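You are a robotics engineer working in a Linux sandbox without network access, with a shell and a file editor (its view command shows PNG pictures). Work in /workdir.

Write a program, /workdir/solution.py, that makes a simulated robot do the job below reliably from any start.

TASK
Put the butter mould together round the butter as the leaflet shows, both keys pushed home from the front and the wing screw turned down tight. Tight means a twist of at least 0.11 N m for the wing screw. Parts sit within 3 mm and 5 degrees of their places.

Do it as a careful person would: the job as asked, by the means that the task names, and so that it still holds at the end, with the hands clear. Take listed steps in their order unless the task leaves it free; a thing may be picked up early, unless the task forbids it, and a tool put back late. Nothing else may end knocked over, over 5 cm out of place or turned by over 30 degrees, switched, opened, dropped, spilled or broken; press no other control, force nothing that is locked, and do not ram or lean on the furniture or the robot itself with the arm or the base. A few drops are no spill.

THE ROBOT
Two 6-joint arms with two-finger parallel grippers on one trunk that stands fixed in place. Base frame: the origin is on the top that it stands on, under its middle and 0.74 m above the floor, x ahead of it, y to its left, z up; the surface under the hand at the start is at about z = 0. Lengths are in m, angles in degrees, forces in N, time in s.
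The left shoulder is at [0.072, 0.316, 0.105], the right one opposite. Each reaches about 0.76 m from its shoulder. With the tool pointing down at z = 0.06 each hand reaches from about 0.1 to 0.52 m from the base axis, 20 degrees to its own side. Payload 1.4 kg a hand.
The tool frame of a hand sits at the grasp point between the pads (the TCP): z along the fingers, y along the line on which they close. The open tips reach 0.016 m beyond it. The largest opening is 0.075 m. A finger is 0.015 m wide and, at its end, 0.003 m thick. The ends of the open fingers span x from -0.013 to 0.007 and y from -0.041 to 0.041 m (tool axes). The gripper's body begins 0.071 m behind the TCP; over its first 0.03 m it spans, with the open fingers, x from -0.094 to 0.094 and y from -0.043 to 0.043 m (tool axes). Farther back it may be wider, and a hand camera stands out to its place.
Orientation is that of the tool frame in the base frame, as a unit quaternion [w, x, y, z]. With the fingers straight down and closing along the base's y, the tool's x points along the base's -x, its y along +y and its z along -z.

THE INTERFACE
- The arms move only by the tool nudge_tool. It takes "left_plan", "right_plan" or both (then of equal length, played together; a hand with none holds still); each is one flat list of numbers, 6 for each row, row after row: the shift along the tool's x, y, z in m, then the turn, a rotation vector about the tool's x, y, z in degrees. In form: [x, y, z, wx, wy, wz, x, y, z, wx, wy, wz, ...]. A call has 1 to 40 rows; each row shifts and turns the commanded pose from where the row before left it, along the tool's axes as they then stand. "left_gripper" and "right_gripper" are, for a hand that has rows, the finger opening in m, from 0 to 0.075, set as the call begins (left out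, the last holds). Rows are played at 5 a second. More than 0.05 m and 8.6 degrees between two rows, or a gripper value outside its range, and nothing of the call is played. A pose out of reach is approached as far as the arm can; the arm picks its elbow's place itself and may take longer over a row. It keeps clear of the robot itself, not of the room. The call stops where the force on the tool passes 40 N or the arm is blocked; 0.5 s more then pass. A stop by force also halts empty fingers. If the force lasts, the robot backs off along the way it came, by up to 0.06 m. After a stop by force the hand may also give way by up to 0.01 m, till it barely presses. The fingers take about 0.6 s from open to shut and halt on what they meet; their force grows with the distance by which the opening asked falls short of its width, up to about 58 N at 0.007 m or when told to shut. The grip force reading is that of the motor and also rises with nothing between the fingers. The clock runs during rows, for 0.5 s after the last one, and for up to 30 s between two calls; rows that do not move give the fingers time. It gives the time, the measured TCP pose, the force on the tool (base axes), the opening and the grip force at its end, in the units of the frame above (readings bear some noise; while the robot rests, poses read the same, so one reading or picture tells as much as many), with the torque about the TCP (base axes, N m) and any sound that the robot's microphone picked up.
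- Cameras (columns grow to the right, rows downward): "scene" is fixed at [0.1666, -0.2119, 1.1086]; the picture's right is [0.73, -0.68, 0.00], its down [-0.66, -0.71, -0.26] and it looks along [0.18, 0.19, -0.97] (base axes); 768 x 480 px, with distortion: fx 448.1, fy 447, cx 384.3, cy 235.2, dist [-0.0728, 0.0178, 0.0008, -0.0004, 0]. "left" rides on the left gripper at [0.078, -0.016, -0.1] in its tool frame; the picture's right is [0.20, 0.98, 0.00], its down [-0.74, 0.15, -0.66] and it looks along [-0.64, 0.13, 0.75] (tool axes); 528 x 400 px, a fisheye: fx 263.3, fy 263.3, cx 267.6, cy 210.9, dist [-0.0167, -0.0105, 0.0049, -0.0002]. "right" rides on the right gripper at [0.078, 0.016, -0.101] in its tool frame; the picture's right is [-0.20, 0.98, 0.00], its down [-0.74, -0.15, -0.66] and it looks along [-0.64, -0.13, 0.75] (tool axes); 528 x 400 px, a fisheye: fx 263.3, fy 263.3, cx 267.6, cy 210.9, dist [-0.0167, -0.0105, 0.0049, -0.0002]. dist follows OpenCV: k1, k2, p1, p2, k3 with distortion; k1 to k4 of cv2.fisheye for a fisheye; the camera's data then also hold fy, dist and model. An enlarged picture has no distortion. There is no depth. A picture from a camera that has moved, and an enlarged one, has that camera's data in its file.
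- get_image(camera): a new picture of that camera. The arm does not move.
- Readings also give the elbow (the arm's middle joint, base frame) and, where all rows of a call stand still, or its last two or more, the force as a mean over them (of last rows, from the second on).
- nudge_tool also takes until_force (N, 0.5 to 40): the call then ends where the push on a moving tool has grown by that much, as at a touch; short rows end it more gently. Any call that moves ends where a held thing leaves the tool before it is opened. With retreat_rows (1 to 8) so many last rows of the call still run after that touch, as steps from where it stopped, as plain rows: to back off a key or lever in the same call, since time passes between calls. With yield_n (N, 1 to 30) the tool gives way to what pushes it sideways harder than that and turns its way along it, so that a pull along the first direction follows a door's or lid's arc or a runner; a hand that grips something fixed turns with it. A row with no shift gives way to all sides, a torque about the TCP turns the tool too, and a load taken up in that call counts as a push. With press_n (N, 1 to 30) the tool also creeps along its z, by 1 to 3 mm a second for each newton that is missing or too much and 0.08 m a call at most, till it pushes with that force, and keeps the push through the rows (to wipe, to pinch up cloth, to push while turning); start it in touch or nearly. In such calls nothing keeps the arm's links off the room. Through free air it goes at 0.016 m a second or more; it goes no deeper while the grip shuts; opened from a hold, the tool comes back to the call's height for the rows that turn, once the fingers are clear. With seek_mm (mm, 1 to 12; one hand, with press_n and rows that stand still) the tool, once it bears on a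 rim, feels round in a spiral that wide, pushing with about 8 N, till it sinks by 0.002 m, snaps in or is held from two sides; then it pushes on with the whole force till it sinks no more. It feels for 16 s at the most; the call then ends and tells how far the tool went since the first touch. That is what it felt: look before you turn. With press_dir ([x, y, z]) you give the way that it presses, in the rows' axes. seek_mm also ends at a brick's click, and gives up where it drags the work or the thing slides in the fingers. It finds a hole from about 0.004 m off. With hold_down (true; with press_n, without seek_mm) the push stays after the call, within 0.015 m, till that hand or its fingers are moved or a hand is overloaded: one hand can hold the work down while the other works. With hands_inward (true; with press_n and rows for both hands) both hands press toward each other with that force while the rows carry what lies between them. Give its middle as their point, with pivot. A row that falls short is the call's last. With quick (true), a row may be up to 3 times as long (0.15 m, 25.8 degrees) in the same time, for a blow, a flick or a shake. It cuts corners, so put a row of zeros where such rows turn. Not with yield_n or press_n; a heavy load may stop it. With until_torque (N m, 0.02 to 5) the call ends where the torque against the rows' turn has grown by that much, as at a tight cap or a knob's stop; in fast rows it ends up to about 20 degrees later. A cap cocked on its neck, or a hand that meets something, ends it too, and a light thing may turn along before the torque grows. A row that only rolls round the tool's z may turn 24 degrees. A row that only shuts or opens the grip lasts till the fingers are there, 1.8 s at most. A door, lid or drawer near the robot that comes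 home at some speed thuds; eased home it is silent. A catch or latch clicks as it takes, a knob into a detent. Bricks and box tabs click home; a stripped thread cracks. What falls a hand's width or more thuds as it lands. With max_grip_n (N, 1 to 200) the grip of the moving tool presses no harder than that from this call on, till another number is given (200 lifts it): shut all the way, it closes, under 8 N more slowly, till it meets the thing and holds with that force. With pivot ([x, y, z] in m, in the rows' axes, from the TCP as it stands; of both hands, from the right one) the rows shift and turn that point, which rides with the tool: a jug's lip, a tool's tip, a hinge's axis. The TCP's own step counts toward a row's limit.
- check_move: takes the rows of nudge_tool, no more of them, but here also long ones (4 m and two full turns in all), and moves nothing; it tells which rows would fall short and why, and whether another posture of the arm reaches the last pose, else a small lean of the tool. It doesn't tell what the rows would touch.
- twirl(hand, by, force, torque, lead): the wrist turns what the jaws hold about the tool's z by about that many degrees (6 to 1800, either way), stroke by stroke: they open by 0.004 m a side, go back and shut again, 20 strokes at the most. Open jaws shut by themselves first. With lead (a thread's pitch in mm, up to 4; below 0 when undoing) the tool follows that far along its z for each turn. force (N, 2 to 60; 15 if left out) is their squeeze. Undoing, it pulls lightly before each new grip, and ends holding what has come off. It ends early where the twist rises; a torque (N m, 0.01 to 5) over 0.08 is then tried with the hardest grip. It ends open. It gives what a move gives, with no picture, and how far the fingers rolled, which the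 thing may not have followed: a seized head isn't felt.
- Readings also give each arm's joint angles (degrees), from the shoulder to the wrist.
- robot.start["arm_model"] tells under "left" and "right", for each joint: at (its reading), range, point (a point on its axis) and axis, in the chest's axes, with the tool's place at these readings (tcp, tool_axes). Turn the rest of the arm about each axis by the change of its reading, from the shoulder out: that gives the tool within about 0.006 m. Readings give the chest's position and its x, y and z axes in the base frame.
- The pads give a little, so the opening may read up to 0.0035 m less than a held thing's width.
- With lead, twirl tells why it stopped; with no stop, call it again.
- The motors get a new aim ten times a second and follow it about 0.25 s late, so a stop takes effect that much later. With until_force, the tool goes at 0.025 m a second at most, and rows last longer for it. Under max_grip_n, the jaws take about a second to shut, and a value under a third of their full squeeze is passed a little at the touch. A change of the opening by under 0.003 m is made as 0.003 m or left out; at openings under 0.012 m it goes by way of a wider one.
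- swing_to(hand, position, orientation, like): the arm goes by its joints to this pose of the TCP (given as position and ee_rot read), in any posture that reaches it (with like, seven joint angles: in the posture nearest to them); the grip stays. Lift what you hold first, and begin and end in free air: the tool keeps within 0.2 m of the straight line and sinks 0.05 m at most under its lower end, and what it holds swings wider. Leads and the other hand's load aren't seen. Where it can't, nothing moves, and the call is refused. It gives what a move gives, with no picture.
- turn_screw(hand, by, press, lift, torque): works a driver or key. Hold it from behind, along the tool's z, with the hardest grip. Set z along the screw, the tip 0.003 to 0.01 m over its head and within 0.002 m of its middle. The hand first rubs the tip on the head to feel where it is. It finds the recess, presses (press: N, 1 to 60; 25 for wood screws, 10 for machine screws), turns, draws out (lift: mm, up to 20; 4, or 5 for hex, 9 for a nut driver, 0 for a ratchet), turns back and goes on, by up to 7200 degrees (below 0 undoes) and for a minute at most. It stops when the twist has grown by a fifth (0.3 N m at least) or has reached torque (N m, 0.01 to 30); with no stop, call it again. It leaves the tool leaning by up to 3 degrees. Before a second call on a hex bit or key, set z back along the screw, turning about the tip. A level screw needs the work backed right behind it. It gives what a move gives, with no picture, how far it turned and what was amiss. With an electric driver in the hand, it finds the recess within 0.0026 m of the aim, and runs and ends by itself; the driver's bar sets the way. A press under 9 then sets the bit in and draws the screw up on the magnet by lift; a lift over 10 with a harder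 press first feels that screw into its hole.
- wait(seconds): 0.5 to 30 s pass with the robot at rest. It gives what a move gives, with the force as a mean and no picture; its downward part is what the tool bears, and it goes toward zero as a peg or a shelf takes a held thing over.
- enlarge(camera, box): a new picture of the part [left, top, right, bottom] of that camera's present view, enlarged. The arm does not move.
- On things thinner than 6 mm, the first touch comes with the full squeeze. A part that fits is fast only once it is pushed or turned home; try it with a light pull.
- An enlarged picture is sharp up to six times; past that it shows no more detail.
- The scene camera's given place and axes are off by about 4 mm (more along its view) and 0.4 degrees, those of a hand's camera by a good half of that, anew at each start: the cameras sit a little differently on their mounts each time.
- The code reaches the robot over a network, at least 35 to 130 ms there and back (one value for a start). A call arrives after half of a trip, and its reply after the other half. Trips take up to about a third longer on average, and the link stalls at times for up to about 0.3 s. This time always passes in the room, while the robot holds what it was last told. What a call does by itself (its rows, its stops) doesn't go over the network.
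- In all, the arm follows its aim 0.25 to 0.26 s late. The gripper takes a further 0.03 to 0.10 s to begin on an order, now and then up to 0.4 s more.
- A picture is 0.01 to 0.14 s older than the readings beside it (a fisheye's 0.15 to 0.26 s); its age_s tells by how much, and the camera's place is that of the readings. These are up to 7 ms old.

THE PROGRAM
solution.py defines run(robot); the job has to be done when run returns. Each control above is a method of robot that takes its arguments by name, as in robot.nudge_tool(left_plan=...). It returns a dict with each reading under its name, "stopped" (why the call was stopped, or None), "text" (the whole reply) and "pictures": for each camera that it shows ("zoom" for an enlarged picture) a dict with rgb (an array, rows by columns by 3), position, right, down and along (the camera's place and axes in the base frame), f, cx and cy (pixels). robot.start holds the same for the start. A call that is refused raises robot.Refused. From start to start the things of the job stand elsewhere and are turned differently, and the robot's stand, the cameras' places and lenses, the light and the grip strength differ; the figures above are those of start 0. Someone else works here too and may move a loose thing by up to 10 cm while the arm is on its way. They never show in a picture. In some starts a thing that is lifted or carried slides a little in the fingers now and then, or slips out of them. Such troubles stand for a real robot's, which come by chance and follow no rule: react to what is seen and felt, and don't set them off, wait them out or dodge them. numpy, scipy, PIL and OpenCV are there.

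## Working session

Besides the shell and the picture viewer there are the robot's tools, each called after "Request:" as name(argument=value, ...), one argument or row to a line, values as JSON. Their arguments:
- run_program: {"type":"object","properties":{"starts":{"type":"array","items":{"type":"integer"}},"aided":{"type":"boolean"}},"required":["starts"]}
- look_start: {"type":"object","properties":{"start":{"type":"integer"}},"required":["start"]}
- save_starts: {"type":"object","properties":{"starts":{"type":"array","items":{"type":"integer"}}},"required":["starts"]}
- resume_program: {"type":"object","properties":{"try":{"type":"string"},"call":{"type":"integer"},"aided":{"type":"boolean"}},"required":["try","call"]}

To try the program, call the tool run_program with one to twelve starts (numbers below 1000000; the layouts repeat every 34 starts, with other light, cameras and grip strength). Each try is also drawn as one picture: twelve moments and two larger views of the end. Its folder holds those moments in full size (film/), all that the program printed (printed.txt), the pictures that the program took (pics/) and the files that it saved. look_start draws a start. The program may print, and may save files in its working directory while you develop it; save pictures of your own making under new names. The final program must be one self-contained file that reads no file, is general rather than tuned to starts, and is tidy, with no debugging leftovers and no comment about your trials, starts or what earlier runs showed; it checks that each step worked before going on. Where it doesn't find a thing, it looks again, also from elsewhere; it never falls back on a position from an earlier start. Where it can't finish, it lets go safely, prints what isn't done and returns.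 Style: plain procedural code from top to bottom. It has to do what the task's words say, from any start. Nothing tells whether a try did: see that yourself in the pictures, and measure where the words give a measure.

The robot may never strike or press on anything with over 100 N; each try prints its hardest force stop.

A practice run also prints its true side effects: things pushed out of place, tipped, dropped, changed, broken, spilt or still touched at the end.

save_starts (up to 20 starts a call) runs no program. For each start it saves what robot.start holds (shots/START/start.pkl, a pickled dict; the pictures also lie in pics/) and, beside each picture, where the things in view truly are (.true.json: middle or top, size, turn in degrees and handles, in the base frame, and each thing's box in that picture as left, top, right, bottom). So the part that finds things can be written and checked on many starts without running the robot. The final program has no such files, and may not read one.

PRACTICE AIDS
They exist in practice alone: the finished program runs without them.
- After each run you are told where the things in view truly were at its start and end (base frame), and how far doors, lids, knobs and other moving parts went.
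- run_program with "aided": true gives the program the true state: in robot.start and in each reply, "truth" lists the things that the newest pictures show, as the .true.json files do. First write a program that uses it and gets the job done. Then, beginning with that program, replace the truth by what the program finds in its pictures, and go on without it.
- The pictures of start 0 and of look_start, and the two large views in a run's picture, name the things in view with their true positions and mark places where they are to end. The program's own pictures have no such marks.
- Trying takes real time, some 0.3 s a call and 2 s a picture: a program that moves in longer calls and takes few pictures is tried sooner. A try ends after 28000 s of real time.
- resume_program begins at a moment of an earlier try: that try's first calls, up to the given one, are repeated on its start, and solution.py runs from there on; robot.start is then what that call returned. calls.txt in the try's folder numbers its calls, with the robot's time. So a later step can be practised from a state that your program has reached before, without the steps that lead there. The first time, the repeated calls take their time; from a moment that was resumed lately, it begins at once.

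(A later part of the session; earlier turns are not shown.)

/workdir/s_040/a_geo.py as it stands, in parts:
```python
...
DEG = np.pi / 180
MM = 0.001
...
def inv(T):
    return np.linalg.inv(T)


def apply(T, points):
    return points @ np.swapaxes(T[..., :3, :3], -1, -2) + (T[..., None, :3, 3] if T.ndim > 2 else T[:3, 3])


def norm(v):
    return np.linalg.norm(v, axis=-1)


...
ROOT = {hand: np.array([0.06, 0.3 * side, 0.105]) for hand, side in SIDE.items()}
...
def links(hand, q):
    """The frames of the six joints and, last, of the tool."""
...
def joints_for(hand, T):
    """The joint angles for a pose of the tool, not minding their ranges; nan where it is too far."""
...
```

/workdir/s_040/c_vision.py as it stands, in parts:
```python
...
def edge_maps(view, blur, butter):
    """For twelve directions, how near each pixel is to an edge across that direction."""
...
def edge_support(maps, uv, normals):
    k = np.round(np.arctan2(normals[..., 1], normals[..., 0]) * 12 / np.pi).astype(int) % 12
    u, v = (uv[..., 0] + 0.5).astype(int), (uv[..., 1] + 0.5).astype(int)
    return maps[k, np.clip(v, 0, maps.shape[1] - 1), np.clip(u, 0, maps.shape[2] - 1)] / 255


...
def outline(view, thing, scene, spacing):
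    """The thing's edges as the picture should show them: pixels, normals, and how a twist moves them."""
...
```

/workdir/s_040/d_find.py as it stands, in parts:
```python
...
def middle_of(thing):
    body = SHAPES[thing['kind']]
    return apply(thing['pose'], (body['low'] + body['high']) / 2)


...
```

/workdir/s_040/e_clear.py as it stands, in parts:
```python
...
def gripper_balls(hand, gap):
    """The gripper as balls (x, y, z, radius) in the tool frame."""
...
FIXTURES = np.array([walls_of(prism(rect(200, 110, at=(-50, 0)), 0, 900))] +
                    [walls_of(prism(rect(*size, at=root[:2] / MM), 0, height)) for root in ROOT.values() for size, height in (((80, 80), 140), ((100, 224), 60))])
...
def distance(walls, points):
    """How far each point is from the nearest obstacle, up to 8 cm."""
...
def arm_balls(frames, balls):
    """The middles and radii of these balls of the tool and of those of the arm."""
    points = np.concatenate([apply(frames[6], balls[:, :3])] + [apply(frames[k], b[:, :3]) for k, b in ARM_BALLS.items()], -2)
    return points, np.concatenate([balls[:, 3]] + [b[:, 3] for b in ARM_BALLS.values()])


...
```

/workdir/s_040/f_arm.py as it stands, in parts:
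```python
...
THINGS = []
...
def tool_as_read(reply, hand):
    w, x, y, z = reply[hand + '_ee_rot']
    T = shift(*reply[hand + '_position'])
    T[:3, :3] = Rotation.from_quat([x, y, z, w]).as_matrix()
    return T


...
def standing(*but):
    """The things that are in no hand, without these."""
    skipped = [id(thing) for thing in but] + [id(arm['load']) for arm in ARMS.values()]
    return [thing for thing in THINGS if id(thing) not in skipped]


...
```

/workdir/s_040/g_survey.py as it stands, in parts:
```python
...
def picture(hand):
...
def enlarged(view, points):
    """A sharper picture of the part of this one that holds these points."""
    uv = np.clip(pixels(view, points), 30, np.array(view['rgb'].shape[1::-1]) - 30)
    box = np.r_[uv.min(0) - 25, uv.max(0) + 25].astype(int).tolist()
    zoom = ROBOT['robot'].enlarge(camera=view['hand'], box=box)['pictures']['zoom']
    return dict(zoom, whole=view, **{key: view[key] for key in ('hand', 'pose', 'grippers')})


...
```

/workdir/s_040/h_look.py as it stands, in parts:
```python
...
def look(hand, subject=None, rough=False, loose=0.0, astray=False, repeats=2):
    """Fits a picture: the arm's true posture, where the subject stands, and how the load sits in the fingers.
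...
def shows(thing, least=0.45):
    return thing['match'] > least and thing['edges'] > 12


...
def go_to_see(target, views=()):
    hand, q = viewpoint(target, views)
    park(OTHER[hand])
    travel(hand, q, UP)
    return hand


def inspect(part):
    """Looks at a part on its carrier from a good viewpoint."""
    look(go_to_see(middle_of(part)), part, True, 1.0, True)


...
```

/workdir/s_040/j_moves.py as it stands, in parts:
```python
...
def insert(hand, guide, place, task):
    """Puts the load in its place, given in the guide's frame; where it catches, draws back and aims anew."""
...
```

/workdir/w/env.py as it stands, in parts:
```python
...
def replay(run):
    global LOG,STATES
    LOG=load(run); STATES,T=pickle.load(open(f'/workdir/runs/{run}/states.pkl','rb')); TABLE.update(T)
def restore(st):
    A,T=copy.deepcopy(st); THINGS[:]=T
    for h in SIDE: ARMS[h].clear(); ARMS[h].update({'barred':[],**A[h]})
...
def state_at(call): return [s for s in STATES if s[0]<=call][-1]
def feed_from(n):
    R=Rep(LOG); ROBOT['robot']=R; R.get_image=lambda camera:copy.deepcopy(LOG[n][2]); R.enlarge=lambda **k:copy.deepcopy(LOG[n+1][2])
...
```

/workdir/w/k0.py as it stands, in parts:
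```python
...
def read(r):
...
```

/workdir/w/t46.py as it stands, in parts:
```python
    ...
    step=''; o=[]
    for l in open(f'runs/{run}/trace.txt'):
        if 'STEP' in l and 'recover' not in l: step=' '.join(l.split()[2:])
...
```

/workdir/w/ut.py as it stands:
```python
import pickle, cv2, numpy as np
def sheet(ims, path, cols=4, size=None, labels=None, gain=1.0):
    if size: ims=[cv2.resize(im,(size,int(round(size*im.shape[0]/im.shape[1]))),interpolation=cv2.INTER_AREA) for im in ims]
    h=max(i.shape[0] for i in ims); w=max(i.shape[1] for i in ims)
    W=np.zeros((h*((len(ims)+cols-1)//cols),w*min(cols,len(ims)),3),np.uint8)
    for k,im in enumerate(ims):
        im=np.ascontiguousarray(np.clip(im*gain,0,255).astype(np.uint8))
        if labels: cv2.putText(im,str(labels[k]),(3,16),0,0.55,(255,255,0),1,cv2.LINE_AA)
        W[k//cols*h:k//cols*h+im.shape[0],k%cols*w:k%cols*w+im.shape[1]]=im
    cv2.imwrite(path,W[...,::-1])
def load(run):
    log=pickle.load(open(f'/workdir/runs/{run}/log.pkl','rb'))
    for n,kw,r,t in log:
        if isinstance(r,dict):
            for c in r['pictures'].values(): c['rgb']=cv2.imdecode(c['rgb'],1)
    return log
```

```bash
cd /workdir; cat s/a_geo.py | sed -n 60,133p; cat > w/t51.py <<'E'
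exec(open('/workdir/w/env.py').read())
L=load('040_start10')
for n in range(38,44):
    k,kw,r,t=L[n]
    if isinstance(r,dict) and 'right_position' in r: print(n,k,len(kw.get('right_plan',[]))//6,r['right_position'],r['right_joint angles'],[ (a,b) for a,b in r.items() if 'reach' in a])
E
python3 w/t51.py
```

```text
def unit(v):
    return np.asarray(v, float) / (norm(v)[..., None] + 1e-12)


def yaw_of(T):
    return np.arctan2(T[..., 1, 0], T[..., 0, 0])


def level(pose):
    return flat(pose[0, 3], pose[1, 3], yaw_of(pose))


def wrap(angle):
    return (angle + np.pi) % (2 * np.pi) - np.pi


def grid(*axes):
    return [a.ravel() for a in np.meshgrid(*axes, indexing='ij')]


# ---------------------------------------------------------------- the arms' kinematics

SIDE = {'left': 1.0, 'right': -1.0}
OTHER = {'left': 'right', 'right': 'left'}
ROOT = {hand: np.array([0.06, 0.3 * side, 0.105]) for hand, side in SIDE.items()}
LOW = np.array([-140, -86, -68, -88, -88, -118]) * DEG
HIGH = np.array([140, 116, 85, 88, 88, 118]) * DEG
FLANGE = shift(0.1663, 0, -0.044) @ turn('y', np.pi / 2)


def links(hand, q):
    """The frames of the six joints and, last, of the tool."""
    q = np.moveaxis(q, -1, 0)
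    frames = [shift(*ROOT[hand]) @ turn('z', q[0])]
    for step, axis, angle in (((0.02, 0, 0), 'y', q[1]), ((0, 0, 0.264), 'y', q[2]), ((0.245, 0, 0.06), 'y', q[3]),
                              ((0.074, 0, 0), 'z', -q[4]), ((0, 0, 0), 'x', q[5])):
        frames.append(frames[-1] @ shift(*step) @ turn(axis, angle))
    return frames + [frames[-1] @ FLANGE]


def forward(hand, q):
    return links(hand, q)[-1]


def joints_for(hand, T):
    """The joint angles for a pose of the tool, not minding their ranges; nan where it is too far."""
    x, y, z = T[..., :3, 0], T[..., :3, 1], T[..., :3, 2]
    wrist = T[..., :3, 3] - 0.1663 * z - 0.044 * x - ROOT[hand]
    q1 = np.arctan2(wrist[..., 1], wrist[..., 0])
    c, s = np.cos(q1), np.sin(q1)
    pitch = np.arctan2(-z[..., 2], z[..., 0] * c + z[..., 1] * s)
    q5 = np.arcsin(np.clip(z[..., 0] * s - z[..., 1] * c, -1, 1))
    up = np.stack([c * np.sin(pitch), s * np.sin(pitch), np.cos(pitch)], -1)
    q6 = np.arctan2((y * up).sum(-1), -(x * up).sum(-1))
    out, high = norm(wrist[..., :2]) - 0.02 - 0.074 * np.cos(pitch), wrist[..., 2] + 0.074 * np.sin(pitch)
    a, b, d = 0.264, np.hypot(0.245, 0.06), np.hypot(out, high)
    d = np.where((d > 0.1) & (d < a + b - 0.0001), d, np.nan)
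    q2 = np.arctan2(out, high) - np.arccos((a * a + d * d - b * b) / (2 * a * d))
    q3 = np.arccos((d * d - a * a - b * b) / (2 * a * b)) - np.arctan2(0.245, 0.06)
    return np.stack([q1, q2, q3, pitch - q2 - q3, q5, q6], -1)


def leeway(q):
    """How far the joints are from the nearest end of their ranges."""
    return np.nan_to_num(np.minimum(q - LOW, HIGH - q).min(-1), nan=-1.0)


def joint_twists(hand, q):
    """The twist of each joint in the base frame, as columns."""
    frames = links(hand, q)[:6]
    axes = np.array([sign * F[:3, k] for F, k, sign in zip(frames, (2, 1, 1, 1, 2, 0), (1, 1, 1, 1, -1, 1))])
    return np.c_[np.cross([F[:3, 3] for F in frames], axes), axes].T
39 swing_to 0 [0.3579, -0.3488, 0.2731] [-19.9, -10.4, 0.0, 85.4, 82.0, 85.3, 105.5] []
40 nudge_tool 26 [0.1277, -0.2301, 0.1255] [33.0, -21.6, 0.0, 124.3, 87.4, 89.7, 28.2] [('right hand out of reach, approached as far as the arm can', "row 20 (row 20: the arm would meet the robot's body; short by 0.009 m and 6.0 degrees)")]
41 swing_to 0 [0.1278, -0.2299, 0.1257] [32.9, -21.6, 0.0, 124.3, 87.4, 89.6, 28.3] []
42 nudge_tool 1 [0.1278, -0.2299, 0.1257] [32.9, -21.6, 0.0, 124.3, 87.4, 89.6, 28.3] []
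43 nudge_tool 1 [0.1278, -0.2299, 0.1257] [32.9, -21.6, 0.0, 124.3, 87.4, 89.6, 28.3] []
```

```bash
cd /workdir; cat w/t45.py; cat > w/t51.py <<'E'
exec(open('/workdir/w/env.py').read())
import glob
for f in sorted(glob.glob('runs/0[2-4]*/trace.txt')):
    tr=open(f).read()
    if 'out of reach' not in tr: continue
    run=f.split('/')[1]; L=load(run)
    for n,(k,kw,r,t) in enumerate(L):
        if isinstance(r,dict):
            for a,b in r.items():
                if 'out of reach' in a:
                    h=a.split()[0]; q=joints_for(h,tool_as_read(r,h)); fr=links(h,q); balls=gripper_balls(h,r[h+'_finger_gap'])
                    pts,rad=arm_balls(fr,balls); nb=len(balls)
                    d=[(distance(FIXTURES[i:i+1],pts)-rad) for i in range(5)]
                    ua=apply(inv(fr[1]),pts[:nb]); ua[:,2]-=np.clip(ua[:,2],0,0.264); u=norm(ua)-balls[:,3]
                    print(run,n,h,np.round(q/DEG),'fix',[f"{x.min()/MM:.0f}@{x.argmin()}" for x in d],f'upper {u.min()/MM:.0f}@{u.argmin()}',nb,b[:110])
E
python3 w/t51.py
```

```text
exec(open('/workdir/w/env.py').read())
for run in sys.argv[1:]:
    L=load(run)
    for i,(n,kw,r,t) in enumerate(L):
        if isinstance(r,dict):
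            for k in r:
                if 'out of reach' in k: h=k.split()[0]; print(run[4:],i,len(kw[h+'_plan'])//6,str(r[k])[:200],(joints_for(h,tool_as_read(r,h))/DEG).round())
029_start13 453 left [ -12.  -32.   52.   68.   14. -103.] fix ['35@133', '29@117', '35@133', '35@133', '35@133'] upper 50@117 133 row 1 (row 1: the arm would meet the robot's body; short by 0.013 m and 1.0 degrees)
029_start13 460 left [ -12.  -33.   50.   70.   14. -102.] fix ['35@133', '28@130', '35@133', '35@133', '35@133'] upper 50@117 133 row 1 (row 1: the arm would meet the robot's body; short by 0.02 m and 2.0 degrees)
029_start13 467 left [ -12.  -33.   51.   69.   14. -102.] fix ['35@133', '29@130', '35@133', '35@133', '35@133'] upper 50@117 133 row 1 (row 1: the arm would meet the robot's body; short by 0.019 m and 2.0 degrees)
029_start13 474 left [ -12.  -32.   50.   70.   14. -103.] fix ['35@133', '28@130', '35@133', '35@133', '35@133'] upper 50@117 133 row 1 (row 1: the arm would meet the robot's body; short by 0.019 m and 2.0 degrees)
029_start13 481 left [ -12.  -33.   51.   69.   14. -102.] fix ['35@133', '29@130', '35@133', '35@133', '35@133'] upper 50@117 133 row 1 (row 1: the arm would meet the robot's body; short by 0.019 m and 2.0 degrees)
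029_start13 488 left [ -12.  -32.   51.   69.   14. -102.] fix ['35@133', '29@130', '35@133', '35@133', '35@133'] upper 50@117 133 row 1 (row 1: the arm would meet the robot's body; short by 0.018 m and 2.0 degrees)
029_start8 383 left [-22.  -7.  23.  70. -14.  85.] fix ['35@133', '35@133', '35@133', '35@133', '35@133'] upper 197@96 133 row 21 (row 21: the arm would meet the other arm; short by 0.011 m and 6.0 degrees)
029_start8 386 left [-24.  -4.  14.  77. -16.  91.] fix ['35@133', '35@133', '35@133', '35@133', '35@133'] upper 201@107 133 row 2 (row 2: the arm would meet the other arm; short by 0.022 m and 5.0 degrees)
029_start8 389 left [-23.  -5.  20.  73. -10.  90.] fix ['35@133', '35@133', '35@133', '35@133', '35@133'] upper 196@107 133 row 9 (row 9: the arm would meet the other arm; short by 0.02 m and 3.0 degrees)
029_start8 392 left [-25.  -4.  13.  79. -12.  93.] fix ['35@133', '35@133', '35@133', '35@133', '35@133'] upper 199@107 133 row 2 (row 2: the arm would meet the other arm; short by 0.017 m and 3.0 degrees)
029_start8 395 left [-26.  -4.  11.  81. -15.  95.] fix ['35@133', '35@133', '35@133', '35@133', '35@133'] upper 196@94 133 row 1 (row 1: the arm would meet the other arm; short by 0.013 m and 2.0 degrees)
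029_start8 398 left [-24.  -6.  18.  74. -10.  90.] fix ['35@133', '35@133', '35@133', '35@133', '35@133'] upper 200@107 133 row 9 (row 9: the arm would meet the other arm; short by 0.026 m and 3.0 degrees)
029_start8 401 left [-25.  -4.  12.  79. -12.  93.] fix ['35@133', '35@133', '35@133', '35@133', '35@133'] upper 200@107 133 row 2 (row 2: the arm would meet the other arm; short by 0.021 m and 3.0 degrees)
029_start8 404 left [-26.  -3.  11.  81. -13.  95.] fix ['35@133', '35@133', '35@133', '35@133', '35@133'] upper 197@94 133 row 2 (row 2: the arm would meet the other arm; short by 0.026 m and 3.0 degrees)
029_start8 407 left [-26.  -4.  11.  82. -14.  95.] fix ['35@133', '35@133', '35@133', '35@133', '35@133'] upper 195@94 133 row 1 (row 1: the arm would meet the other arm; short by 0.018 m and 1.0 degrees)
029_start8 410 left [-24.  -6.  19.  74.  -9.  91.] fix ['35@133', '35@133', '35@133', '35@133', '35@133'] upper 197@107 133 row 9 (row 9: the arm would meet the other arm; short by 0.022 m and 3.0 degrees)
031_start10 671 left [-81.  51. -45.  51.  -0.   0.] fix ['4@135', '35@133', '35@133', '9@96', '15@102'] upper 236@40 133 row 1 (row 1: the arm would meet the other arm; short by 0.01 m and 2.0 degrees)
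031_start10 674 left [-81.  51. -44.  51.  -0.  -0.] fix ['5@135', '35@133', '35@133', '5@109', '11@102'] upper 235@40 133 row 1 (row 1: the arm would meet the other arm; short by 0.004 m and 0.0 degrees)
031_start10 679 left [-76.  43. -35.  44.  14.  -7.] fix ['29@137', '35@133', '35@133', '27@101', '35@133'] upper 251@40 133 row 8 (row 8: the arm would meet the other arm; short by 0.008 m and 3.0 degrees)
031_start10 699 left [-78.  43. -22.  29.  13.  -5.] fix ['21@136', '35@133', '35@133', '13@109', '5@101'] upper 261@33 133 row 1 (row 1: the arm would meet the other arm; short by 0.004 m and 0.0 degrees)
031_start10 707 left [-78.  50. -54.  75.   3. -87.] fix ['18@135', '35@133', '35@133', '21@102', '35@133'] upper 227@33 133 row 15 (row 15: the arm would meet the other arm; short by 0.022 m and 5.0 degrees)
031_start17 409 right [ 75.  46. -39.  48. -17.  -8.] fix ['30@135', '17@114', '32@110', '35@133', '35@133'] upper 241@40 133 row 33 (row 33: the arm would meet the other arm; short by 0.006 m and 1.0 degrees)
031_start17 414 right [ 76.  45. -42.  50. -18. -10.] fix ['30@135', '16@126', '35@133', '35@133', '35@133'] upper 237@40 133 row 9 (row 9: the arm would meet the other arm; short by 0.027 m and 3.0 degrees)
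031_start17 422 right [ 76.  44. -30.  39. -17.  -8.] fix ['30@136', '12@115', '11@110', '35@133', '35@133'] upper 256@33 133 row 1 (row 1: the arm would meet the other arm; short by 0.013 m and 1.0 degrees)
036_start10 57 left [-80.  30.  -4.  28.   1. -88.] fix ['13@137', '35@133', '35@133', '14@102', '10@110'] upper 261@33 133 row 1 (row 1: the arm would meet the robot's body; short by 0.009 m and 0.0 degrees)
036_start10 77 left [-80.  39. -24.  47.   2. -59.] fix ['13@137', '35@133', '35@133', '26@102', '6@110'] upper 250@33 133 row 1 (row 1: the arm would meet the robot's body; short by 0.007 m and 0.0 degrees)
036_start10 82 left [-80.  32. -19.  34.   4. -32.] fix ['12@137', '35@133', '35@133', '16@102', '35@133'] upper 257@33 133 row 15 (row 15: the arm would meet the other arm; short by 0.005 m and 1.0 degrees)
036_start10 87 left [-80.  32. -20.  34.   3. -32.] fix ['12@137', '35@133', '35@133', '15@102', '35@133'] upper 257@33 133 row 11 (row 11: the arm would meet the other arm; short by 0.005 m and 1.0 degrees)
036_start10 104 left [-81.  35.  -8.  20.   3. -32.] fix ['6@137', '35@133', '35@133', '8@102', '-4@102'] upper 265@33 133 row 4 (row 4: the arm would meet the robot's body; short by 0.006 m and 0.0 degrees)
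036_start10 107 left [-81.  35.  -8.  21.   3. -32.] fix ['6@137', '35@133', '35@133', '5@102', '-3@56'] upper 264@33 133 row 1 (row 1: the arm would meet the other arm; short by 0.009 m and 0.0 degrees)
036_start10 110 left [-81.  35.  -8.  21.   3. -32.] fix ['6@137', '35@133', '35@133', '2@87', '-5@41'] upper 264@33 133 row 1 (row 1: the arm would meet the other arm; short by 0.019 m and 1.0 degrees)
036_start10 113 left [-81.  35.  -8.  22.   3. -32.] fix ['7@137', '35@133', '35@133', '1@102', '-4@41'] upper 264@33 133 row 1 (row 1: the arm would meet the other arm; short by 0.021 m and 1.0 degrees)
036_start14 1066 left [-28.  10.  -2.  81.   3.   5.] fix ['35@133', '35@133', '35@133', '35@133', '35@133'] upper 117@40 133 row 1 (row 1: the arm can't take that pose from this posture; short by 0.0 m and 5.0 degrees)
040_start10 40 right [ 33. -22.  34.  87.  -0.  28.] fix ['35@133', '35@133', '35@133', '32@101', '35@133'] upper 71@102 133 row 20 (row 20: the arm would meet the robot's body; short by 0.009 m and 6.0 degrees)
```

```bash
cd /workdir; cat > w/t51.py <<'E'
exec(open('/workdir/w/env.py').read())
import glob
for run in ('029_start13','031_start10','031_start17','036_start10','040_start10'):
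    L=load(run)
    for n,(k,kw,r,t) in enumerate(L):
        if isinstance(r,dict):
            for a,b in r.items():
                if 'out of reach' in a:
                    h=a.split()[0]; q=joints_for(h,tool_as_read(r,h)); fr=links(h,q); balls=gripper_balls(h,r[h+'_finger_gap'])
                    pts,rad=arm_balls(fr,balls); o=[]
                    for root in ROOT.values():
                        p=pts[:len(balls)]-root*(1,1,0); d=norm(np.c_[p[:,:2],np.maximum(p[:,2]-0.14,0)])-rad[:len(balls)]; i=d.argmin()
                        if d[i]<0.13: o.append(f"{d[i]/MM:.0f}@{i} {np.round(p[i]/MM)}")
                    print(run,n,h,o,'gap',r[h+'_finger_gap'],b.split('meet')[1][:16])
E
python3 w/t51.py
```

```text
029_start13 453 left ['69@118 [ 69.  -5. 123.]'] gap 0.0745  the robot's bod
029_start13 460 left ['69@118 [ 68.  -4. 129.]'] gap 0.0745  the robot's bod
029_start13 467 left ['69@118 [ 69.  -3. 128.]'] gap 0.0745  the robot's bod
029_start13 474 left ['69@118 [ 68.  -4. 128.]'] gap 0.0745  the robot's bod
029_start13 481 left ['69@118 [ 69.  -3. 128.]'] gap 0.0745  the robot's bod
029_start13 488 left ['69@118 [ 69.  -3. 128.]'] gap 0.0745  the robot's bod
031_start10 671 left ['53@106 [ 53.   4. 143.]'] gap 0.036  the other arm; 
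031_start10 674 left ['48@106 [ 47.   6. 145.]'] gap 0.048  the other arm; 
031_start10 679 left ['77@103 [ 72.  27. 113.]'] gap 0.036  the other arm; 
031_start10 699 left ['63@106 [ 62.  15. 131.]'] gap 0.036  the other arm; 
031_start10 707 left ['78@102 [ 54.  56. 124.]'] gap 0.0  the other arm; 
031_start17 409 right ['66@114 [ 56. -35. 147.]'] gap 0.0749  the other arm; 
031_start17 414 right ['65@112 [ 56. -34. 134.]'] gap 0.0749  the other arm; 
031_start17 422 right ['59@129 [ 50. -27. 154.]'] gap 0.0749  the other arm; 
036_start10 57 left ['69@102 [44. 53. 77.]'] gap 0.0  the robot's bod
036_start10 77 left ['79@25 [ 37.  78. 163.]'] gap 0.0  the robot's bod
036_start10 82 left ['72@102 [ 52.  50. 121.]'] gap 0.0  the other arm; 
036_start10 87 left ['72@102 [ 53.  49. 125.]'] gap 0.0  the other arm; 
036_start10 104 left ['64@102 [46. 44. 56.]'] gap 0.0  the robot's bod
036_start10 107 left ['61@102 [42. 44. 58.]'] gap 0.012  the other arm; 
036_start10 110 left ['56@102 [37. 43. 59.]'] gap 0.0241  the other arm; 
036_start10 113 left ['55@102 [36. 41. 60.]'] gap 0.036  the other arm; 
040_start10 40 right ['89@101 [ 61.  64. 127.]'] gap 0.0  the robot's bod
```

```bash
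cd /workdir; cat w/falls.py; sed -n 70,119p s/z_log.py | cut -c1-260; grep -c fallen_near runs/040_*/trace.txt; cat w/ed.py
```

```text
# usage: falls.py RUN:K ...  -> overlays of the best fit in the three views of the K-th fallen_near
exec(open('/workdir/w/env.py').read())
ims=[]
for a in sys.argv[1:]:
    run,k,kind=a.split(':'); F=pickle.load(open(f'runs/{run}/falls.pkl','rb')); n,(views,play,around,reach,scene)=F[int(k)]
    views_round=lambda *a:(views,play); f0=fit; seen=[]
    def fit(own,things,*a,**k):
        r=f0(own,things,*a,**k); seen.append((things[0],own)); return r
    t0=time.time(); THINGS[:]=scene; r=fallen_near(kind,around,reach); fit=f0
    print(a,n,f'{time.time()-t0:.0f}s',' | '.join(f"{t['news']:.2f} {t['match']:.2f} {t['edges']} {t['pose'][2,:3].round(1)}" for t,_ in sorted(seen,key=lambda s:-(s[0]["match"]-.45)*s[0]["edges"])[:4]))
    t,own=max(seen,key=lambda s:(s[0]['match']-.45)*s[0]['edges']) if seen else (None,views)
    ims+=[overlay(v,[t] if t else [],scene+([t] if t else [])) for v in own]
sheet(ims,'w/a.png',3,400)
_wrap('drag', lambda hand, base, grip, way: _say('drag', hand, _fmt(way[0]), '->', _fmt(way[-1])), lambda r, hand, base, *a: _say('  base at', _fmt(base['pose'])))
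_wrap('set_down', lambda hand, pose, *a: _say('set_down', _fmt(pose), *a))
_wrap('insert', lambda hand, guide, place, task: (_L.update(goal=place), _say('insert', task['name'])))
_wrap('feed', None, lambda r, hand, *a: _say('  feed', np.round((forward(hand, ARMS[hand]['aim']) - tool(hand))[:3, 3] / MM, 1)))
_wrap('shut', None, lambda r, hand, *a: _say('  gap', round(ARMS[hand]['gap'] / MM, 1)))
_wrap('route'); _wrap('play'); _wrap('fit_part'); _wrap('fetch'); _wrap('arrange_base'); _wrap('start_screw')
def _mark(name):
    while name in _marks: name += '+'
    _say('STEP', name); snapshot(name)
_wrap('do_step', lambda base, task: _mark(task['name'])); _wrap('tighten', lambda *a: _mark('tighten')); _wrap('recover', lambda: _mark('recover'))
_wrap('search', lambda kind, *a: _say('search', kind), lambda r, *a: _say('  found', r[0] and (_fmt(r[0]['pose']), round(r[0]['match'], 2)), len(r[1])))
_wrap('stroke', None, lambda r, *a: _say('  stroke', r, TWISTS['free'][-4:], TWISTS['stiff']))
_wrap('lettering', None, lambda r, *a: _say('lettering', round(r, 3)))
_wrap('push', lambda part: _say('push', part['kind'], _fmt(part['pose']))); _wrap('found_at_home', None, lambda r, *a: _say('found_at_home', r)); _wrap('inspect', lambda p: _say('inspect', p['kind'])); _wrap('wriggle', None, lambda r, *a: _say('  wriggle', r))
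_falls = []
def _fell(r, kind, around, reach):
    _say('  fallen_near', kind, np.round(around / MM), round(reach, 2), r and f"{_fmt(r['pose'])} {r['pose'][2, :3]} m{r['match']:.2f}/{r['edges']} new {r['news']:.2f}")
def _viewed(r, around, reach, scene):
    _falls.append((len(_L['r'].log), _copy.deepcopy(([{k: v[k] for k in ('rgb', 'f', 'cx', 'cy', 'pose', 'grippers', 'hand')} | dict(whole=dict(rgb=v['whole']['rgb'])) for v in r[0]], r[1], around, reach, scene))))
_wrap('fallen_near', None, _fell); _wrap('views_round', None, _viewed); _wrap('hand_over', lambda giver, *a: _say('hand_over', giver))
_wrap('settle', None, lambda r, part, scene: _say('  settled', _fmt(part['pose']), part['pose'][2, :3], 'on' in part and part['on']['kind']))
_marks = {}
def snapshot(name): _marks[name] = (len(_L['r'].log) - 1 + _L.get('first', 0), _state())
def _resume(robot):
    (A, T), table = _pickle.load(open(_RESUME[0], 'rb'))[0][_RESUME[1]][1], _pickle.load(open(_RESUME[0], 'rb'))[1]
    _L['first'] = _pickle.load(open(_RESUME[0], 'rb'))[0][_RESUME[1]][0]
    ROBOT['robot'] = robot; THINGS[:] = T; TABLE.update(table)
    for h in SIDE: ARMS[h].clear(); ARMS[h].update({'barred': [], **A[h]}, **(dict(grip=PARTS[A[h]['load']['kind']]) if A[h]['load'] else {}))
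    for t in THINGS:
        if t.pop('sited', 0): t['site'] = t['pose']
    try:
        if 'extra' in globals(): extra()
        else:
            if _RESUME[1].startswith('recover'): recover()
            finish()
    except Trouble as e: print('GAVE UP', e)
    withdraw()
_RESUME = None
_run = run
def run(robot):
    np.set_printoptions(precision=2, suppress=True, linewidth=200)
    r = _L['r'] = _Logged(robot)
    try:
        (_resume if _RESUME else _run)(r)
    except Exception as e:
        print('CRASH', repr(e), '|', ' > '.join(f'{f.name}:{f.lineno}' for f in _tb.extract_tb(e.__traceback__) if f.name != 'g'))
    finally:
        snapshot('end'); _pickle.dump((_marks, TABLE), open('marks.pkl', 'wb'))
        _pickle.dump(_falls, open('falls.pkl', 'wb')); _pickle.dump(r.log, open('log.pkl', 'wb')); _pickle.dump((_states, TABLE), open('states.pkl', 'wb'))
        print('calls', len(r.log), 'real s', round(_time.time() - r.t0), 'cpu', round(_time.process_time()))
runs/040_start0/trace.txt:12
runs/040_start1/trace.txt:6
runs/040_start10/trace.txt:0
runs/040_start14/trace.txt:0
runs/040_start15/trace.txt:0
runs/040_start18/trace.txt:4
runs/040_start2/trace.txt:2
runs/040_start22/trace.txt:14
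runs/040_start3/trace.txt:2
runs/040_start4/trace.txt:6
runs/040_start6/trace.txt:6
runs/040_start9/trace.txt:8
import sys
def ed(f, *pairs):
    p='/workdir/s/'+f+'.py'; s=open(p).read()
    for a,b in zip(pairs[::2],pairs[1::2]):
        assert s.count(a)==1,(f,s.count(a),a[:70]); s=s.replace(a,b)
    open(p,'w').write(s)
```

```bash
cd /workdir; grep -h -E "DROP|fallen_near|found_at_home True" runs/040_start{0,1,3,4,6,9,14,18,22}/trace.txt | awk '{print}' | cut -c1-140 | head -70
```

```text
  80 DROP pattern (174.0,39.5,58.2,-50.9)
  98   fallen_near pattern [175.  39.  25.] 0.13 (173.3,41.0,-2.5,123.8) [0.07 0.11 0.99] m0.88/349 new 0.24
 110   fallen_near pattern [174.  41.   3.] 0.07 (175.9,36.7,3.7,124.1) [ 0. -0.  1.] m0.96/3244 new 0.28
 544 DROP end (303.3,573.5,68.0,-96.5)
 552 found_at_home True
 686 DROP press (330.1,-202.8,53.1,-170.0)
 704   fallen_near press [ 330. -202.   25.] 0.13 (328.3,-198.8,1.1,-167.8) [0.   0.04 1.  ] m0.87/488 new 0.31
 720   fallen_near press [ 328. -198.   18.] 0.07 (329.1,-198.0,4.2,-167.7) [-0.    0.03  1.  ] m0.90/802 new 0.24
 851 DROP key (342.7,42.8,250.1,-50.9)
 867   fallen_near key [343.  44.  25.] 0.13 (439.3,-6.4,11.4,-60.0) [ 1.   -0.01  0.02] m0.88/129 new 0.12
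 881   fallen_near key [439.   3.  12.] 0.04 (438.2,-5.9,12.4,66.7) [ 1.   -0.02 -0.03] m0.86/689 new 0.22
 901 DROP key (210.4,-117.1,45.5,36.3)
 917   fallen_near key [ 210. -117.   25.] 0.13 (213.7,-118.9,0.7,32.2) [-0.03 -0.01  1.  ] m0.89/274 new 0.32
 929   fallen_near key [ 214. -119.   10.] 0.04 (213.6,-117.9,4.7,32.6) [-0.02  0.05  1.  ] m0.85/723 new 0.23
1003   fallen_near key [500. 146.  25.] 0.13 (440.6,19.3,17.5,155.5) [ 0.92  0.01 -0.4 ] m0.72/429 new 0.14
1019   fallen_near key [433.  23.  14.] 0.04 (437.9,17.8,11.2,-32.5) [1.   0.   0.01] m0.86/701 new 0.21
1052   fallen_near key [355.  75.  25.] 0.13 (386.4,33.2,7.7,-159.4) [ 1.   -0.02 -0.04] m0.87/310 new 0.26
1068   fallen_near key [380.  27.   7.] 0.04 (385.6,33.6,7.1,52.0) [ 1.   -0.    0.03] m0.85/718 new 0.26
  62   fallen_near bar [593. 257.  25.] 0.13 (593.0,253.5,2.5,73.8) [ 0.   -0.01  1.  ] m0.97/936 new 0.34
  74   fallen_near bar [593. 254.  11.] 0.14 (593.3,254.9,18.7,73.8) [-0.    0.01 -1.  ] m0.97/911 new 0.34
 152 DROP pattern (217.1,-12.1,61.2,-59.6)
 170   fallen_near pattern [217. -12.  25.] 0.13 (214.7,-9.5,2.6,121.5) [ 0.01 -0.01  1.  ] m0.91/357 new 0.41
 186   fallen_near pattern [215. -10.   9.] 0.07 (214.2,-10.9,2.1,121.3) [-0.  0.  1.] m0.88/645 new 0.38
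 331 DROP side (298.1,252.4,195.0,-160.2)
 349   fallen_near side [300. 252.  25.] 0.13 (280.6,277.2,36.0,-159.0) [-0.   -0.69  0.73] m0.87/632 new 0.23
 363   fallen_near side [288. 257.  59.] 0.09 (286.2,276.5,34.7,-159.0) [-0.01 -0.68  0.73] m0.80/703 new 0.14
  84 DROP pattern (459.0,25.5,36.4,-150.0)
 102   fallen_near pattern [459.  25.  25.] 0.13 (458.0,18.7,3.8,-146.5) [0.06 0.03 1.  ] m0.91/353 new 0.36
 114   fallen_near pattern [458.  19.  10.] 0.07 (462.9,17.6,-8.0,34.0) [-0.01  0.02  1.  ] m0.90/661 new 0.31
 352 DROP end (329.4,273.7,133.4,-116.1)
 360 found_at_home True
 377 found_at_home True
 390 found_at_home True
 407 found_at_home True
 420 found_at_home True
 275 DROP side (422.3,401.4,52.3,-116.7)
 283 found_at_home True
 378 DROP end (358.0,454.4,116.4,-115.8)
 398   fallen_near end [358. 454.  25.] 0.13 (338.4,457.7,24.2,-123.4) [ 0.   -1.    0.01] m0.89/527 new 0.25
 410   fallen_near end [362. 442.  24.] 0.07 (339.2,456.8,22.5,-123.4) [-0.   -1.    0.01] m0.90/912 new 0.31
 725 DROP key (278.6,-255.3,86.2,-65.1)
 743   fallen_near key [ 279. -254.   25.] 0.13 (295.8,-249.6,26.4,-76.4) [ 0.01  1.   -0.01] m0.84/250 new 0.32
 759   fallen_near key [ 287. -252.   26.] 0.04 (295.7,-249.2,27.0,-74.9) [ 0.01  1.   -0.  ] m0.81/663 new 0.26
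 840 DROP screw (502.2,361.0,89.6,-116.9)
 862   fallen_near screw [502. 361.  25.] 0.13 (640.0,418.0,19.1,-25.5) [-0.01  0.97 -0.24] m0.87/292 new 0.35
 874   fallen_near screw [629. 394.  13.] 0.05 (641.7,420.0,23.1,-25.0) [ 0.02  0.97 -0.26] m0.85/784 new 0.27
 114 DROP pattern (171.9,87.3,135.9,91.2)
 132   fallen_near pattern [173.  86.  25.] 0.13 (181.0,71.3,0.1,109.6) [ 0.01  0.1  -1.  ] m0.89/332 new 0.35
 144   fallen_near pattern [182.  72.  -6.] 0.07 (181.7,68.4,1.5,109.8) [0.01 0.01 1.  ] m0.95/2122 new 0.31
 288 DROP side (377.4,295.8,197.8,-80.8)
 302   fallen_near side [377. 295.  25.] 0.13 (428.8,292.0,97.0,102.1) [-0.    0.01 -1.  ] m0.92/493 new 0.21
 314   fallen_near side [429. 292.  65.] 0.09 (430.0,292.3,96.5,-77.8) [ 0.   -0.01 -1.  ] m0.93/611 new 0.20
 436 DROP side (421.2,600.0,260.2,-76.3)
 458   fallen_near side [422. 602.  25.] 0.13 (415.2,579.6,21.3,112.5) [0.   0.64 0.77] m0.88/731 new 0.24
 470   fallen_near side [434. 587.  46.] 0.09 (414.8,579.2,21.0,-67.3) [-0.01 -0.65  0.76] m0.89/892 new 0.29
 111 DROP pattern (211.9,-129.1,75.1,116.6)
 129   fallen_near pattern [ 212. -128.   25.] 0.13 (209.4,-132.5,13.8,111.2) [ 0.1  -0.03 -0.99] m0.87/361 new 0.43
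 141   fallen_near pattern [ 209. -132.    8.] 0.07 (209.4,-129.3,4.5,111.2) [ 0.02 -0.08  1.  ] m0.90/1930 new 0.35
 310 DROP side (422.8,460.8,181.7,-134.9)
 328   fallen_near side [424. 462.  25.] 0.13 (453.1,585.5,21.3,86.5) [-0.17  0.98 -0.02] m0.93/391 new 0.20
 340   fallen_near side [485. 583.  21.] 0.09 (451.8,586.0,17.3,86.8) [-0.17  0.99 -0.03] m0.96/815 new 0.32
 526 DROP end (401.0,320.2,220.5,-132.1)
 540   fallen_near end [401. 321.  25.] 0.13 (415.2,468.4,14.5,82.7) [ 0.01 -0.44  0.9 ] m0.68/291 new 0.13
 552   fallen_near end [403. 470.  40.] 0.07 (411.1,450.0,21.3,78.9) [-0.27 -0.21  0.94] m0.63/605 new 0.05
 577   fallen_near end [408. 460.  25.] 0.13 (365.7,451.1,19.5,-99.0) [0.1  0.2  0.97] m0.73/369 new 0.14
 589   fallen_near end [361. 455.  47.] 0.07 (373.4,464.1,15.6,-98.0) [0.   0.39 0.92] m0.66/602 new 0.09
 610 found_at_home True
 623 found_at_home True
 636 found_at_home True
 649 found_at_home True
```

```bash
cd /workdir; cat > w/t52.py <<'E'
exec(open('/workdir/w/env.py').read())
def gain(thing, views, scene, blur=3):
    own=lost=0; n=m=0; new=0
    for view in views:
        maps = edge_maps(view, blur, False)
        sums=[]
        for things in (scene + [thing], scene):
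            terms = [outline(view, each, things, 5) for each in scene if each['kind']!='leaflet']
            s=np.concatenate([edge_support(maps, t['uv'], t['normals']) for t in terms]); sums.append((s.sum(),len(s)))
        t=outline(view, thing, scene+[thing], 5); s=edge_support(edge_maps(view,blur,thing['kind']=='butter'), t['uv'], t['normals'])
        own+=s.sum(); n+=len(s); lost+=sums[1][0]-sums[0][0]; m+=sums[1][1]-sums[0][1]
    return f"own {own/max(n,1):.2f}/{n} hidden {lost/max(m,1):.2f}/{m} gain {(own-lost-0.3*(n-m))/max(n,1):.2f}"
import re,glob
for run in sys.argv[1:]:
    tr=open(f'runs/{run}/trace.txt').read().split('\n'); calls=[(int(l.split()[0]),l) for l,p in zip(tr[1:],tr) if 'found_at_home' in l and 'look' in p]
    if not calls: continue
    replay(run)
    for c,l in calls[:4]:
        n,before,k,hand,a,kw,after=state_at(c); restore(after); feed_from(c-1); v=picture(hand); z=enlarged(v,np.zeros((1,3))); t=THINGS[k]
        print(run,l.strip(),t['kind'],f"m{t['match']:.2f}",'on' in t and t['on']['kind'],gain(t,[z],standing(t)),flush=True)
E
python3 w/t52.py 040_start{0,2,3,4,6,9,14,18,22} 036_start{7,8,10,11,12,14,15,16,17,18,21,22} 2>&1 | cut -c1-150
```

```text
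040_start0 552 found_at_home True end m0.85 rack own 0.81/192 hidden 0.02/142 gain 0.72
Traceback (most recent call last):
  File "/workdir/w/t52.py", line 19, in <module>
    n,before,k,hand,a,kw,after=state_at(c); restore(after); feed_from(c-1); v=picture(hand); z=enlarged(v,np.zeros((1,3))); t=THINGS[k]
                                                                              ~~~~~~~^^^^^^
  File "/workdir/s/g_survey.py", line 16, in picture
    view = dict(ROBOT['robot'].get_image(camera=hand)['pictures'][hand])
                ~~~~~~~~~~~~~~~~~~~~~~~~~~~~~~~~~~~~~~~~~~~~~~~~~^^^^^^
KeyError: 'left'
```

```bash
cd /workdir; sed -i 's/restore(after); feed_from(c-1); v=picture(hand)/restore(after); hand=list(LOG[c-1][2]["pictures"])[0]; n,before,k,hand,a,kw,after=[s for s in STATES if s[0]<c][-1]; restore(after); feed_from(c-1); v=picture(hand)/' w/t52.py; python3 w/t52.py 040_start{0,2,3,4,6,9,14,18,22} 036_start{7,8,10,11,12,14,15,16,17,18,21,22} 2>&1 | cut -c1-150
```

```text
040_start0 552 found_at_home True end m0.85 rack own 0.81/192 hidden 0.02/142 gain 0.72
Traceback (most recent call last):
  File "/workdir/w/t52.py", line 19, in <module>
    n,before,k,hand,a,kw,after=state_at(c); restore(after); hand=list(LOG[c-1][2]["pictures"])[0]; n,before,k,hand,a,kw,after=[s for s in STATES if s[
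                                                                 ~~~~~~~~~~~~~~~~~~~~~~~~~~~~~^^^
IndexError: list index out of range
```

```bash
cd /workdir; python3 - <<'E'
s=open('w/t52.py').read()
i=s.index("        n,before,k,hand"); j=s.index("        print(run")
s=s[:i]+"        n,before,k,hand,a,kw,after=[s for s in STATES if s[0]<=c][-1]; restore(after); g=max(i for i in range(c+1) if LOG[i][0]=='get_image'); feed_from(g); v=picture(hand); z=enlarged(v,np.zeros((1,3))); t=THINGS[k]\n"+s[j:]
s=s.replace("'look' in p]","' look ' in p]")
open('w/t52.py','w').write(s)
E
python3 w/t52.py 040_start{0,2,3,4,6,9,14,18,22} 036_start{7,8,10,11,12,14,15,16,17,18,21,22} 2>&1 | cut -c1-150
```

```text
040_start0 552 found_at_home True end m0.85 rack own 0.81/192 hidden 0.02/142 gain 0.72
040_start0 991 found_at_home False key m0.77 False own 0.76/162 hidden 0.00/0 gain 0.46
040_start0 1038 found_at_home False key m0.73 False own 0.80/204 hidden 0.00/0 gain 0.50
040_start2 226 found_at_home False butter m0.51 base own 0.63/166 hidden 0.07/586 gain 1.16
040_start3 360 found_at_home True end m0.78 rack own 0.77/186 hidden 0.78/121 gain 0.16
040_start3 377 found_at_home True end m0.78 rack own 0.77/242 hidden 0.78/147 gain 0.18
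040_start3 390 found_at_home True end m0.81 rack own 0.75/228 hidden 0.82/207 gain -0.02
040_start3 407 found_at_home True end m0.79 rack own 0.75/234 hidden 0.79/138 gain 0.17
040_start4 283 found_at_home True side m0.80 rack own 0.74/256 hidden 0.39/143 gain 0.39
040_start4 386 found_at_home False end m0.15 rack own 0.08/188 hidden 0.13/114 gain -0.12
040_start4 850 found_at_home False screw m0.34 rack own 0.31/236 hidden 0.89/30 gain -0.07
040_start6 446 found_at_home False side m0.44 rack own 0.44/306 hidden 0.50/157 gain 0.04
040_start9 316 found_at_home False side m0.52 rack own 0.52/335 hidden 0.61/182 gain 0.05
040_start9 565 found_at_home False end m0.51 rack own 0.50/246 hidden 0.81/168 gain -0.15
040_start9 610 found_at_home True end m0.77 rack own 0.77/262 hidden 0.88/184 gain 0.06
040_start9 623 found_at_home True end m0.73 rack own 0.77/259 hidden 0.87/188 gain 0.06
040_start14 211 found_at_home True butter m0.60 base own 0.70/176 hidden 0.07/693 gain 1.32
040_start14 228 found_at_home True butter m0.58 base own 0.69/178 hidden 0.06/734 gain 1.37
040_start14 296 found_at_home True side m0.74 rack own 0.76/182 hidden 0.75/174 gain 0.03
040_start14 309 found_at_home True side m0.62 rack own 0.65/299 hidden 0.75/184 gain 0.07
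040_start18 377 found_at_home True side m0.82 rack own 0.84/269 hidden 0.58/140 gain 0.39
040_start22 133 found_at_home False pattern m0.93 False own 0.86/1062 hidden 0.00/0 gain 0.56
040_start22 603 found_at_home False side m0.38 rack own 0.43/264 hidden 0.58/185 gain -0.07
040_start22 888 found_at_home True end m0.76 rack own 0.78/237 hidden 0.04/128 gain 0.62
036_start7 133 found_at_home False pattern m0.94 False own 0.84/1315 hidden 0.04/142 gain 0.57
036_start7 161 found_at_home False key m0.82 False own 0.74/224 hidden 0.00/0 gain 0.44
036_start15 252 found_at_home False side m0.24 rack own 0.23/231 hidden 0.49/129 gain -0.17
036_start15 307 found_at_home False side m0.24 rack own 0.23/230 hidden 0.48/128 gain -0.17
036_start15 362 found_at_home False side m0.26 rack own 0.23/229 hidden 0.47/127 gain -0.16
036_start15 417 found_at_home False side m0.25 rack own 0.23/228 hidden 0.48/129 gain -0.17
036_start22 76 found_at_home False pattern m0.87 False own 0.87/1238 hidden 0.00/0 gain 0.57
```

```bash
cd /workdir; python3 - <<'E'
import sys; sys.path.insert(0,'w'); from ed import ed
ed('c_vision', '''def searching_step(''', '''def stands_out(thing, views, scene):
    """How much better the pictures are explained with this thing than without: its own edges have to show, those behind it must not."""
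    def merits(view, things, among):
        terms = [outline(view, each, among, 5) for each in things if each['kind'] != 'leaflet']
        return np.concatenate([edge_support(edge_maps(view, 3, t['butter']), t['uv'], t['normals']) - 0.3 for t in terms] + [[]])

    own = np.concatenate([merits(view, [thing], scene + [thing]) for view in views])
    behind = sum(merits(view, scene, scene).sum() - merits(view, scene, scene + [thing]).sum() for view in views)
    return (own.sum() - behind) / (len(own) + 10)


def searching_step(''',
"spread = np.hypot(min(tolerance, term['thing'].get('leash', tolerance)), 0.15 * MM * term['scale'])",
"spread = np.hypot(min(tolerance, term['thing'].get('leash', tolerance)), (0.4 if term['butter'] else 0.15) * MM * term['scale'])")
ed('k_recover', '''(9, 5, 3), (2, 1.2))
    found = [thing for thing in found if thing['match'] > 0.5 and thing['edges'] > 60 and thing['news'] > 0.03]''', '''(9, 5, 3), (2, 1.2))
        thing['gain'] = stands_out(thing, own, scene)
    found = [thing for thing in found if thing['match'] > 0.5 and thing['edges'] > 60 and thing['news'] > 0.03]''')
E
sed -i "s/{t\['news'\]:.2f} {t\['match'\]:.2f}/{t['news']:.2f} m{t['match']:.2f} g{t['gain']:.2f}/" w/falls.py
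(python3 w/falls.py 040_start9:{2,3}:side 040_start9:{4,5,6,7}:end 040_start1:{4,5}:side > /tmp/f1.txt 2>&1 &  python3 w/falls.py 040_start6:{2,3,4,5}:side 040_start4:{0,1}:end 040_start0:{4,5}:key > /tmp/f2.txt 2>&1; wait); cat /tmp/f1.txt /tmp/f2.txt
```

```text
040_start9:2:side 329 54s 0.20 m0.93 g0.55 391 [-0.2  1.  -0. ] | 0.21 m0.93 g0.56 388 [-0.2  1.  -0. ] | 0.21 m0.92 g0.55 392 [ 0.2 -1.  -0. ] | 0.19 m0.93 g0.57 380 [ 0.2 -1.  -0. ]
040_start9:3:side 341 27s 0.32 m0.96 g0.62 815 [-0.2  1.  -0. ] | 0.31 m0.96 g0.62 814 [ 0.2 -1.  -0. ] | 0.37 m0.96 g0.62 815 [ 0.2 -1.  -0. ] | 0.36 m0.96 g0.62 812 [-0.2  1.  -0. ]
040_start9:4:end 541 51s 0.13 m0.68 g0.08 291 [ 0.  -0.4  0.9] | 0.13 m0.55 g0.00 279 [-0.2 -0.5  0.9] | 0.14 m0.54 g0.03 279 [-0.3 -0.4  0.9] | 0.14 m0.52 g-0.02 267 [-0.  -0.5  0.9]
040_start9:5:end 553 21s 0.05 m0.63 g0.12 605 [-0.3 -0.2  0.9] | 0.05 m0.51 g0.10 707 [0.1 0.4 0.9] | 0.05 m0.53 g0.08 500 [-0.2 -0.   1. ] | 0.05 m0.50 g0.03 630 [-0.3 -0.   0.9]
040_start9:6:end 578 53s 0.14 m0.73 g0.25 369 [0.1 0.2 1. ] | 0.15 m0.69 g0.20 379 [0.5 0.2 0.9] | 0.13 m0.67 g0.19 378 [0.2 0.2 1. ] | 0.15 m0.66 g0.26 343 [-0.4 -0.2  0.9]
040_start9:7:end 590 20s 0.09 m0.66 g0.01 602 [0.  0.4 0.9] | 0.08 m0.63 g0.04 627 [0.3 0.4 0.9] | 0.09 m0.62 g0.04 642 [-0.1 -0.4  0.9] | 0.08 m0.63 g0.10 572 [0.2 0.4 0.9]
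040_start1:4:side 350 67s 0.23 m0.87 g0.59 632 [-0.  -0.7  0.7] | 0.20 m0.87 g0.59 626 [-0.   0.7  0.7] | 0.18 m0.87 g0.59 626 [-0.   0.7  0.7] | 0.22 m0.84 g0.57 664 [0.  0.7 0.7]
040_start1:5:side 364 22s 0.14 m0.80 g0.46 703 [-0.  -0.7  0.7] | 0.14 m0.78 g0.48 716 [-0.  -0.7  0.7] | 0.14 m0.77 g0.46 714 [0.  0.7 0.7] | 0.12 m0.67 g0.37 646 [-0.  -0.7 -0.7]
040_start6:2:side 303 52s 0.21 m0.92 g0.44 493 [-0.  0. -1.] | 0.27 m0.92 g0.45 491 [ 0.  0. -1.] | 0.25 m0.92 g0.44 488 [-0. -0. -1.] | 0.19 m0.91 g0.44 498 [ 0.  0. -1.]
040_start6:3:side 315 28s 0.20 m0.93 g0.48 611 [ 0. -0. -1.] | 0.22 m0.94 g0.48 602 [-0.  0. -1.] | 0.22 m0.94 g0.49 598 [ 0. -0. -1.] | 0.19 m0.94 g0.49 594 [-0.  0. -1.]
040_start6:4:side 459 50s 0.24 m0.88 g0.59 731 [0.  0.6 0.8] | 0.26 m0.88 g0.58 730 [-0.  -0.6  0.8] | 0.28 m0.85 g0.59 732 [0.  0.7 0.7] | 0.28 m0.85 g0.58 725 [0.  0.7 0.7]
040_start6:5:side 471 23s 0.29 m0.89 g0.59 892 [-0.  -0.7  0.8] | 0.27 m0.88 g0.59 891 [0.  0.6 0.8] | 0.27 m0.88 g0.58 887 [-0.  -0.7  0.8] | 0.24 m0.87 g0.57 888 [0.  0.7 0.7]
040_start4:0:end 399 54s 0.25 m0.89 g0.55 527 [ 0. -1.  0.] | 0.24 m0.90 g0.56 516 [-0.  1. -0.] | 0.20 m0.88 g0.54 526 [-0.  1. -0.] | 0.20 m0.83 g0.54 470 [0.  1.  0.1]
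040_start4:1:end 411 20s 0.31 m0.90 g0.60 912 [-0. -1.  0.] | 0.29 m0.90 g0.59 909 [0. 1. 0.] | 0.26 m0.89 g0.59 864 [0. 1. 0.] | 0.21 m0.83 g0.58 884 [-0.  1.  0.]
040_start0:4:key 868 66s 0.12 m0.88 g0.37 129 [ 1. -0.  0.] | 0.10 m0.57 g0.20 218 [0.5 0.4 0.8] | 0.12 m0.61 g0.26 122 [-0.8 -0.1 -0.6] | 0.10 m0.54 g0.15 173 [-0.5 -0.6  0.7]
040_start0:5:key 882 12s 0.22 m0.86 g0.46 689 [ 1. -0. -0.]
```

```bash
cd /workdir; python3 - <<'E'
import sys; sys.path.insert(0,'w'); from ed import ed
ed('k_recover', '''    found = [thing for thing in found if thing['match'] > 0.5 and thing['edges'] > 60 and thing['news'] > 0.03]
    return max(found, key=lambda thing: (thing['match'] - 0.45) * thing['edges'], default=None)''', '''    found = [thing for thing in found if thing['match'] > 0.5 and thing['edges'] > 60 and thing['gain'] > 0.3]
    return max(found, key=lambda thing: (thing['match'] + thing['gain'] - 0.7) * thing['edges'], default=None)''',
'''        inspect(part)
        if shows(part, 0.55):''', '''        if stands_out(part, inspect(part)[1:], standing(part)) > 0.28 and shows(part, 0.55):''')
ed('h_look', "    look(go_to_see(middle_of(part)), part, True, 1.0, True)", "    return look(go_to_see(middle_of(part)), part, True, 1.0, True)")
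E
cat > w/t53.py <<'E'
exec(open('/workdir/w/env.py').read())
ims=[]
for run,k in (('040_start1',4),('040_start6',4),('040_start18',2)):
    F=pickle.load(open(f'runs/{run}/falls.pkl','rb')); n,(views,play,around,reach,scene)=F[k]
    ims+=[v['rgb'] for v in views]
sheet(ims,'w/a.png',3,420)
E
python3 w/t53.py; grep -E "DROP|fallen_near|settled|drag|base at" runs/040_start18/trace.txt | cut -c1-140
```

```text
  90 drag left (508.9,329.5,0.0,-2.3) -> (308.9,269.5,0.0,27.7)
 107   base at (313.9,274.2,0.0,28.5)
 151 DROP pattern (266.0,75.2,89.8,-50.6)
 173   fallen_near pattern [264.  76.  25.] 0.13 (265.7,78.0,15.4,-38.9) [-0.06  0.03 -1.  ] m0.90/326 new 0.38
 187   fallen_near pattern [265.  78.   9.] 0.07 (264.0,76.4,3.9,-39.6) [ 0.01 -0.02  1.  ] m0.87/1752 new 0.29
 187   settled (264.0,76.5,0.0,-39.6) [ 0. -0.  1.] False
 321 DROP side (304.4,307.6,193.4,-148.9)
 339   fallen_near side [305. 305.  25.] 0.13 (251.6,398.3,3.4,-155.3) [-0.01 -1.   -0.  ] m0.91/568 new 0.29
 355   fallen_near side [265. 369.   3.] 0.09 (251.0,397.4,5.2,25.1) [0. 1. 0.] m0.90/869 new 0.26
 355   settled (251.0,397.4,5.3,25.1) [0. 1. 0.] rack
 369 DROP side (351.4,522.2,99.9,-88.1)
```

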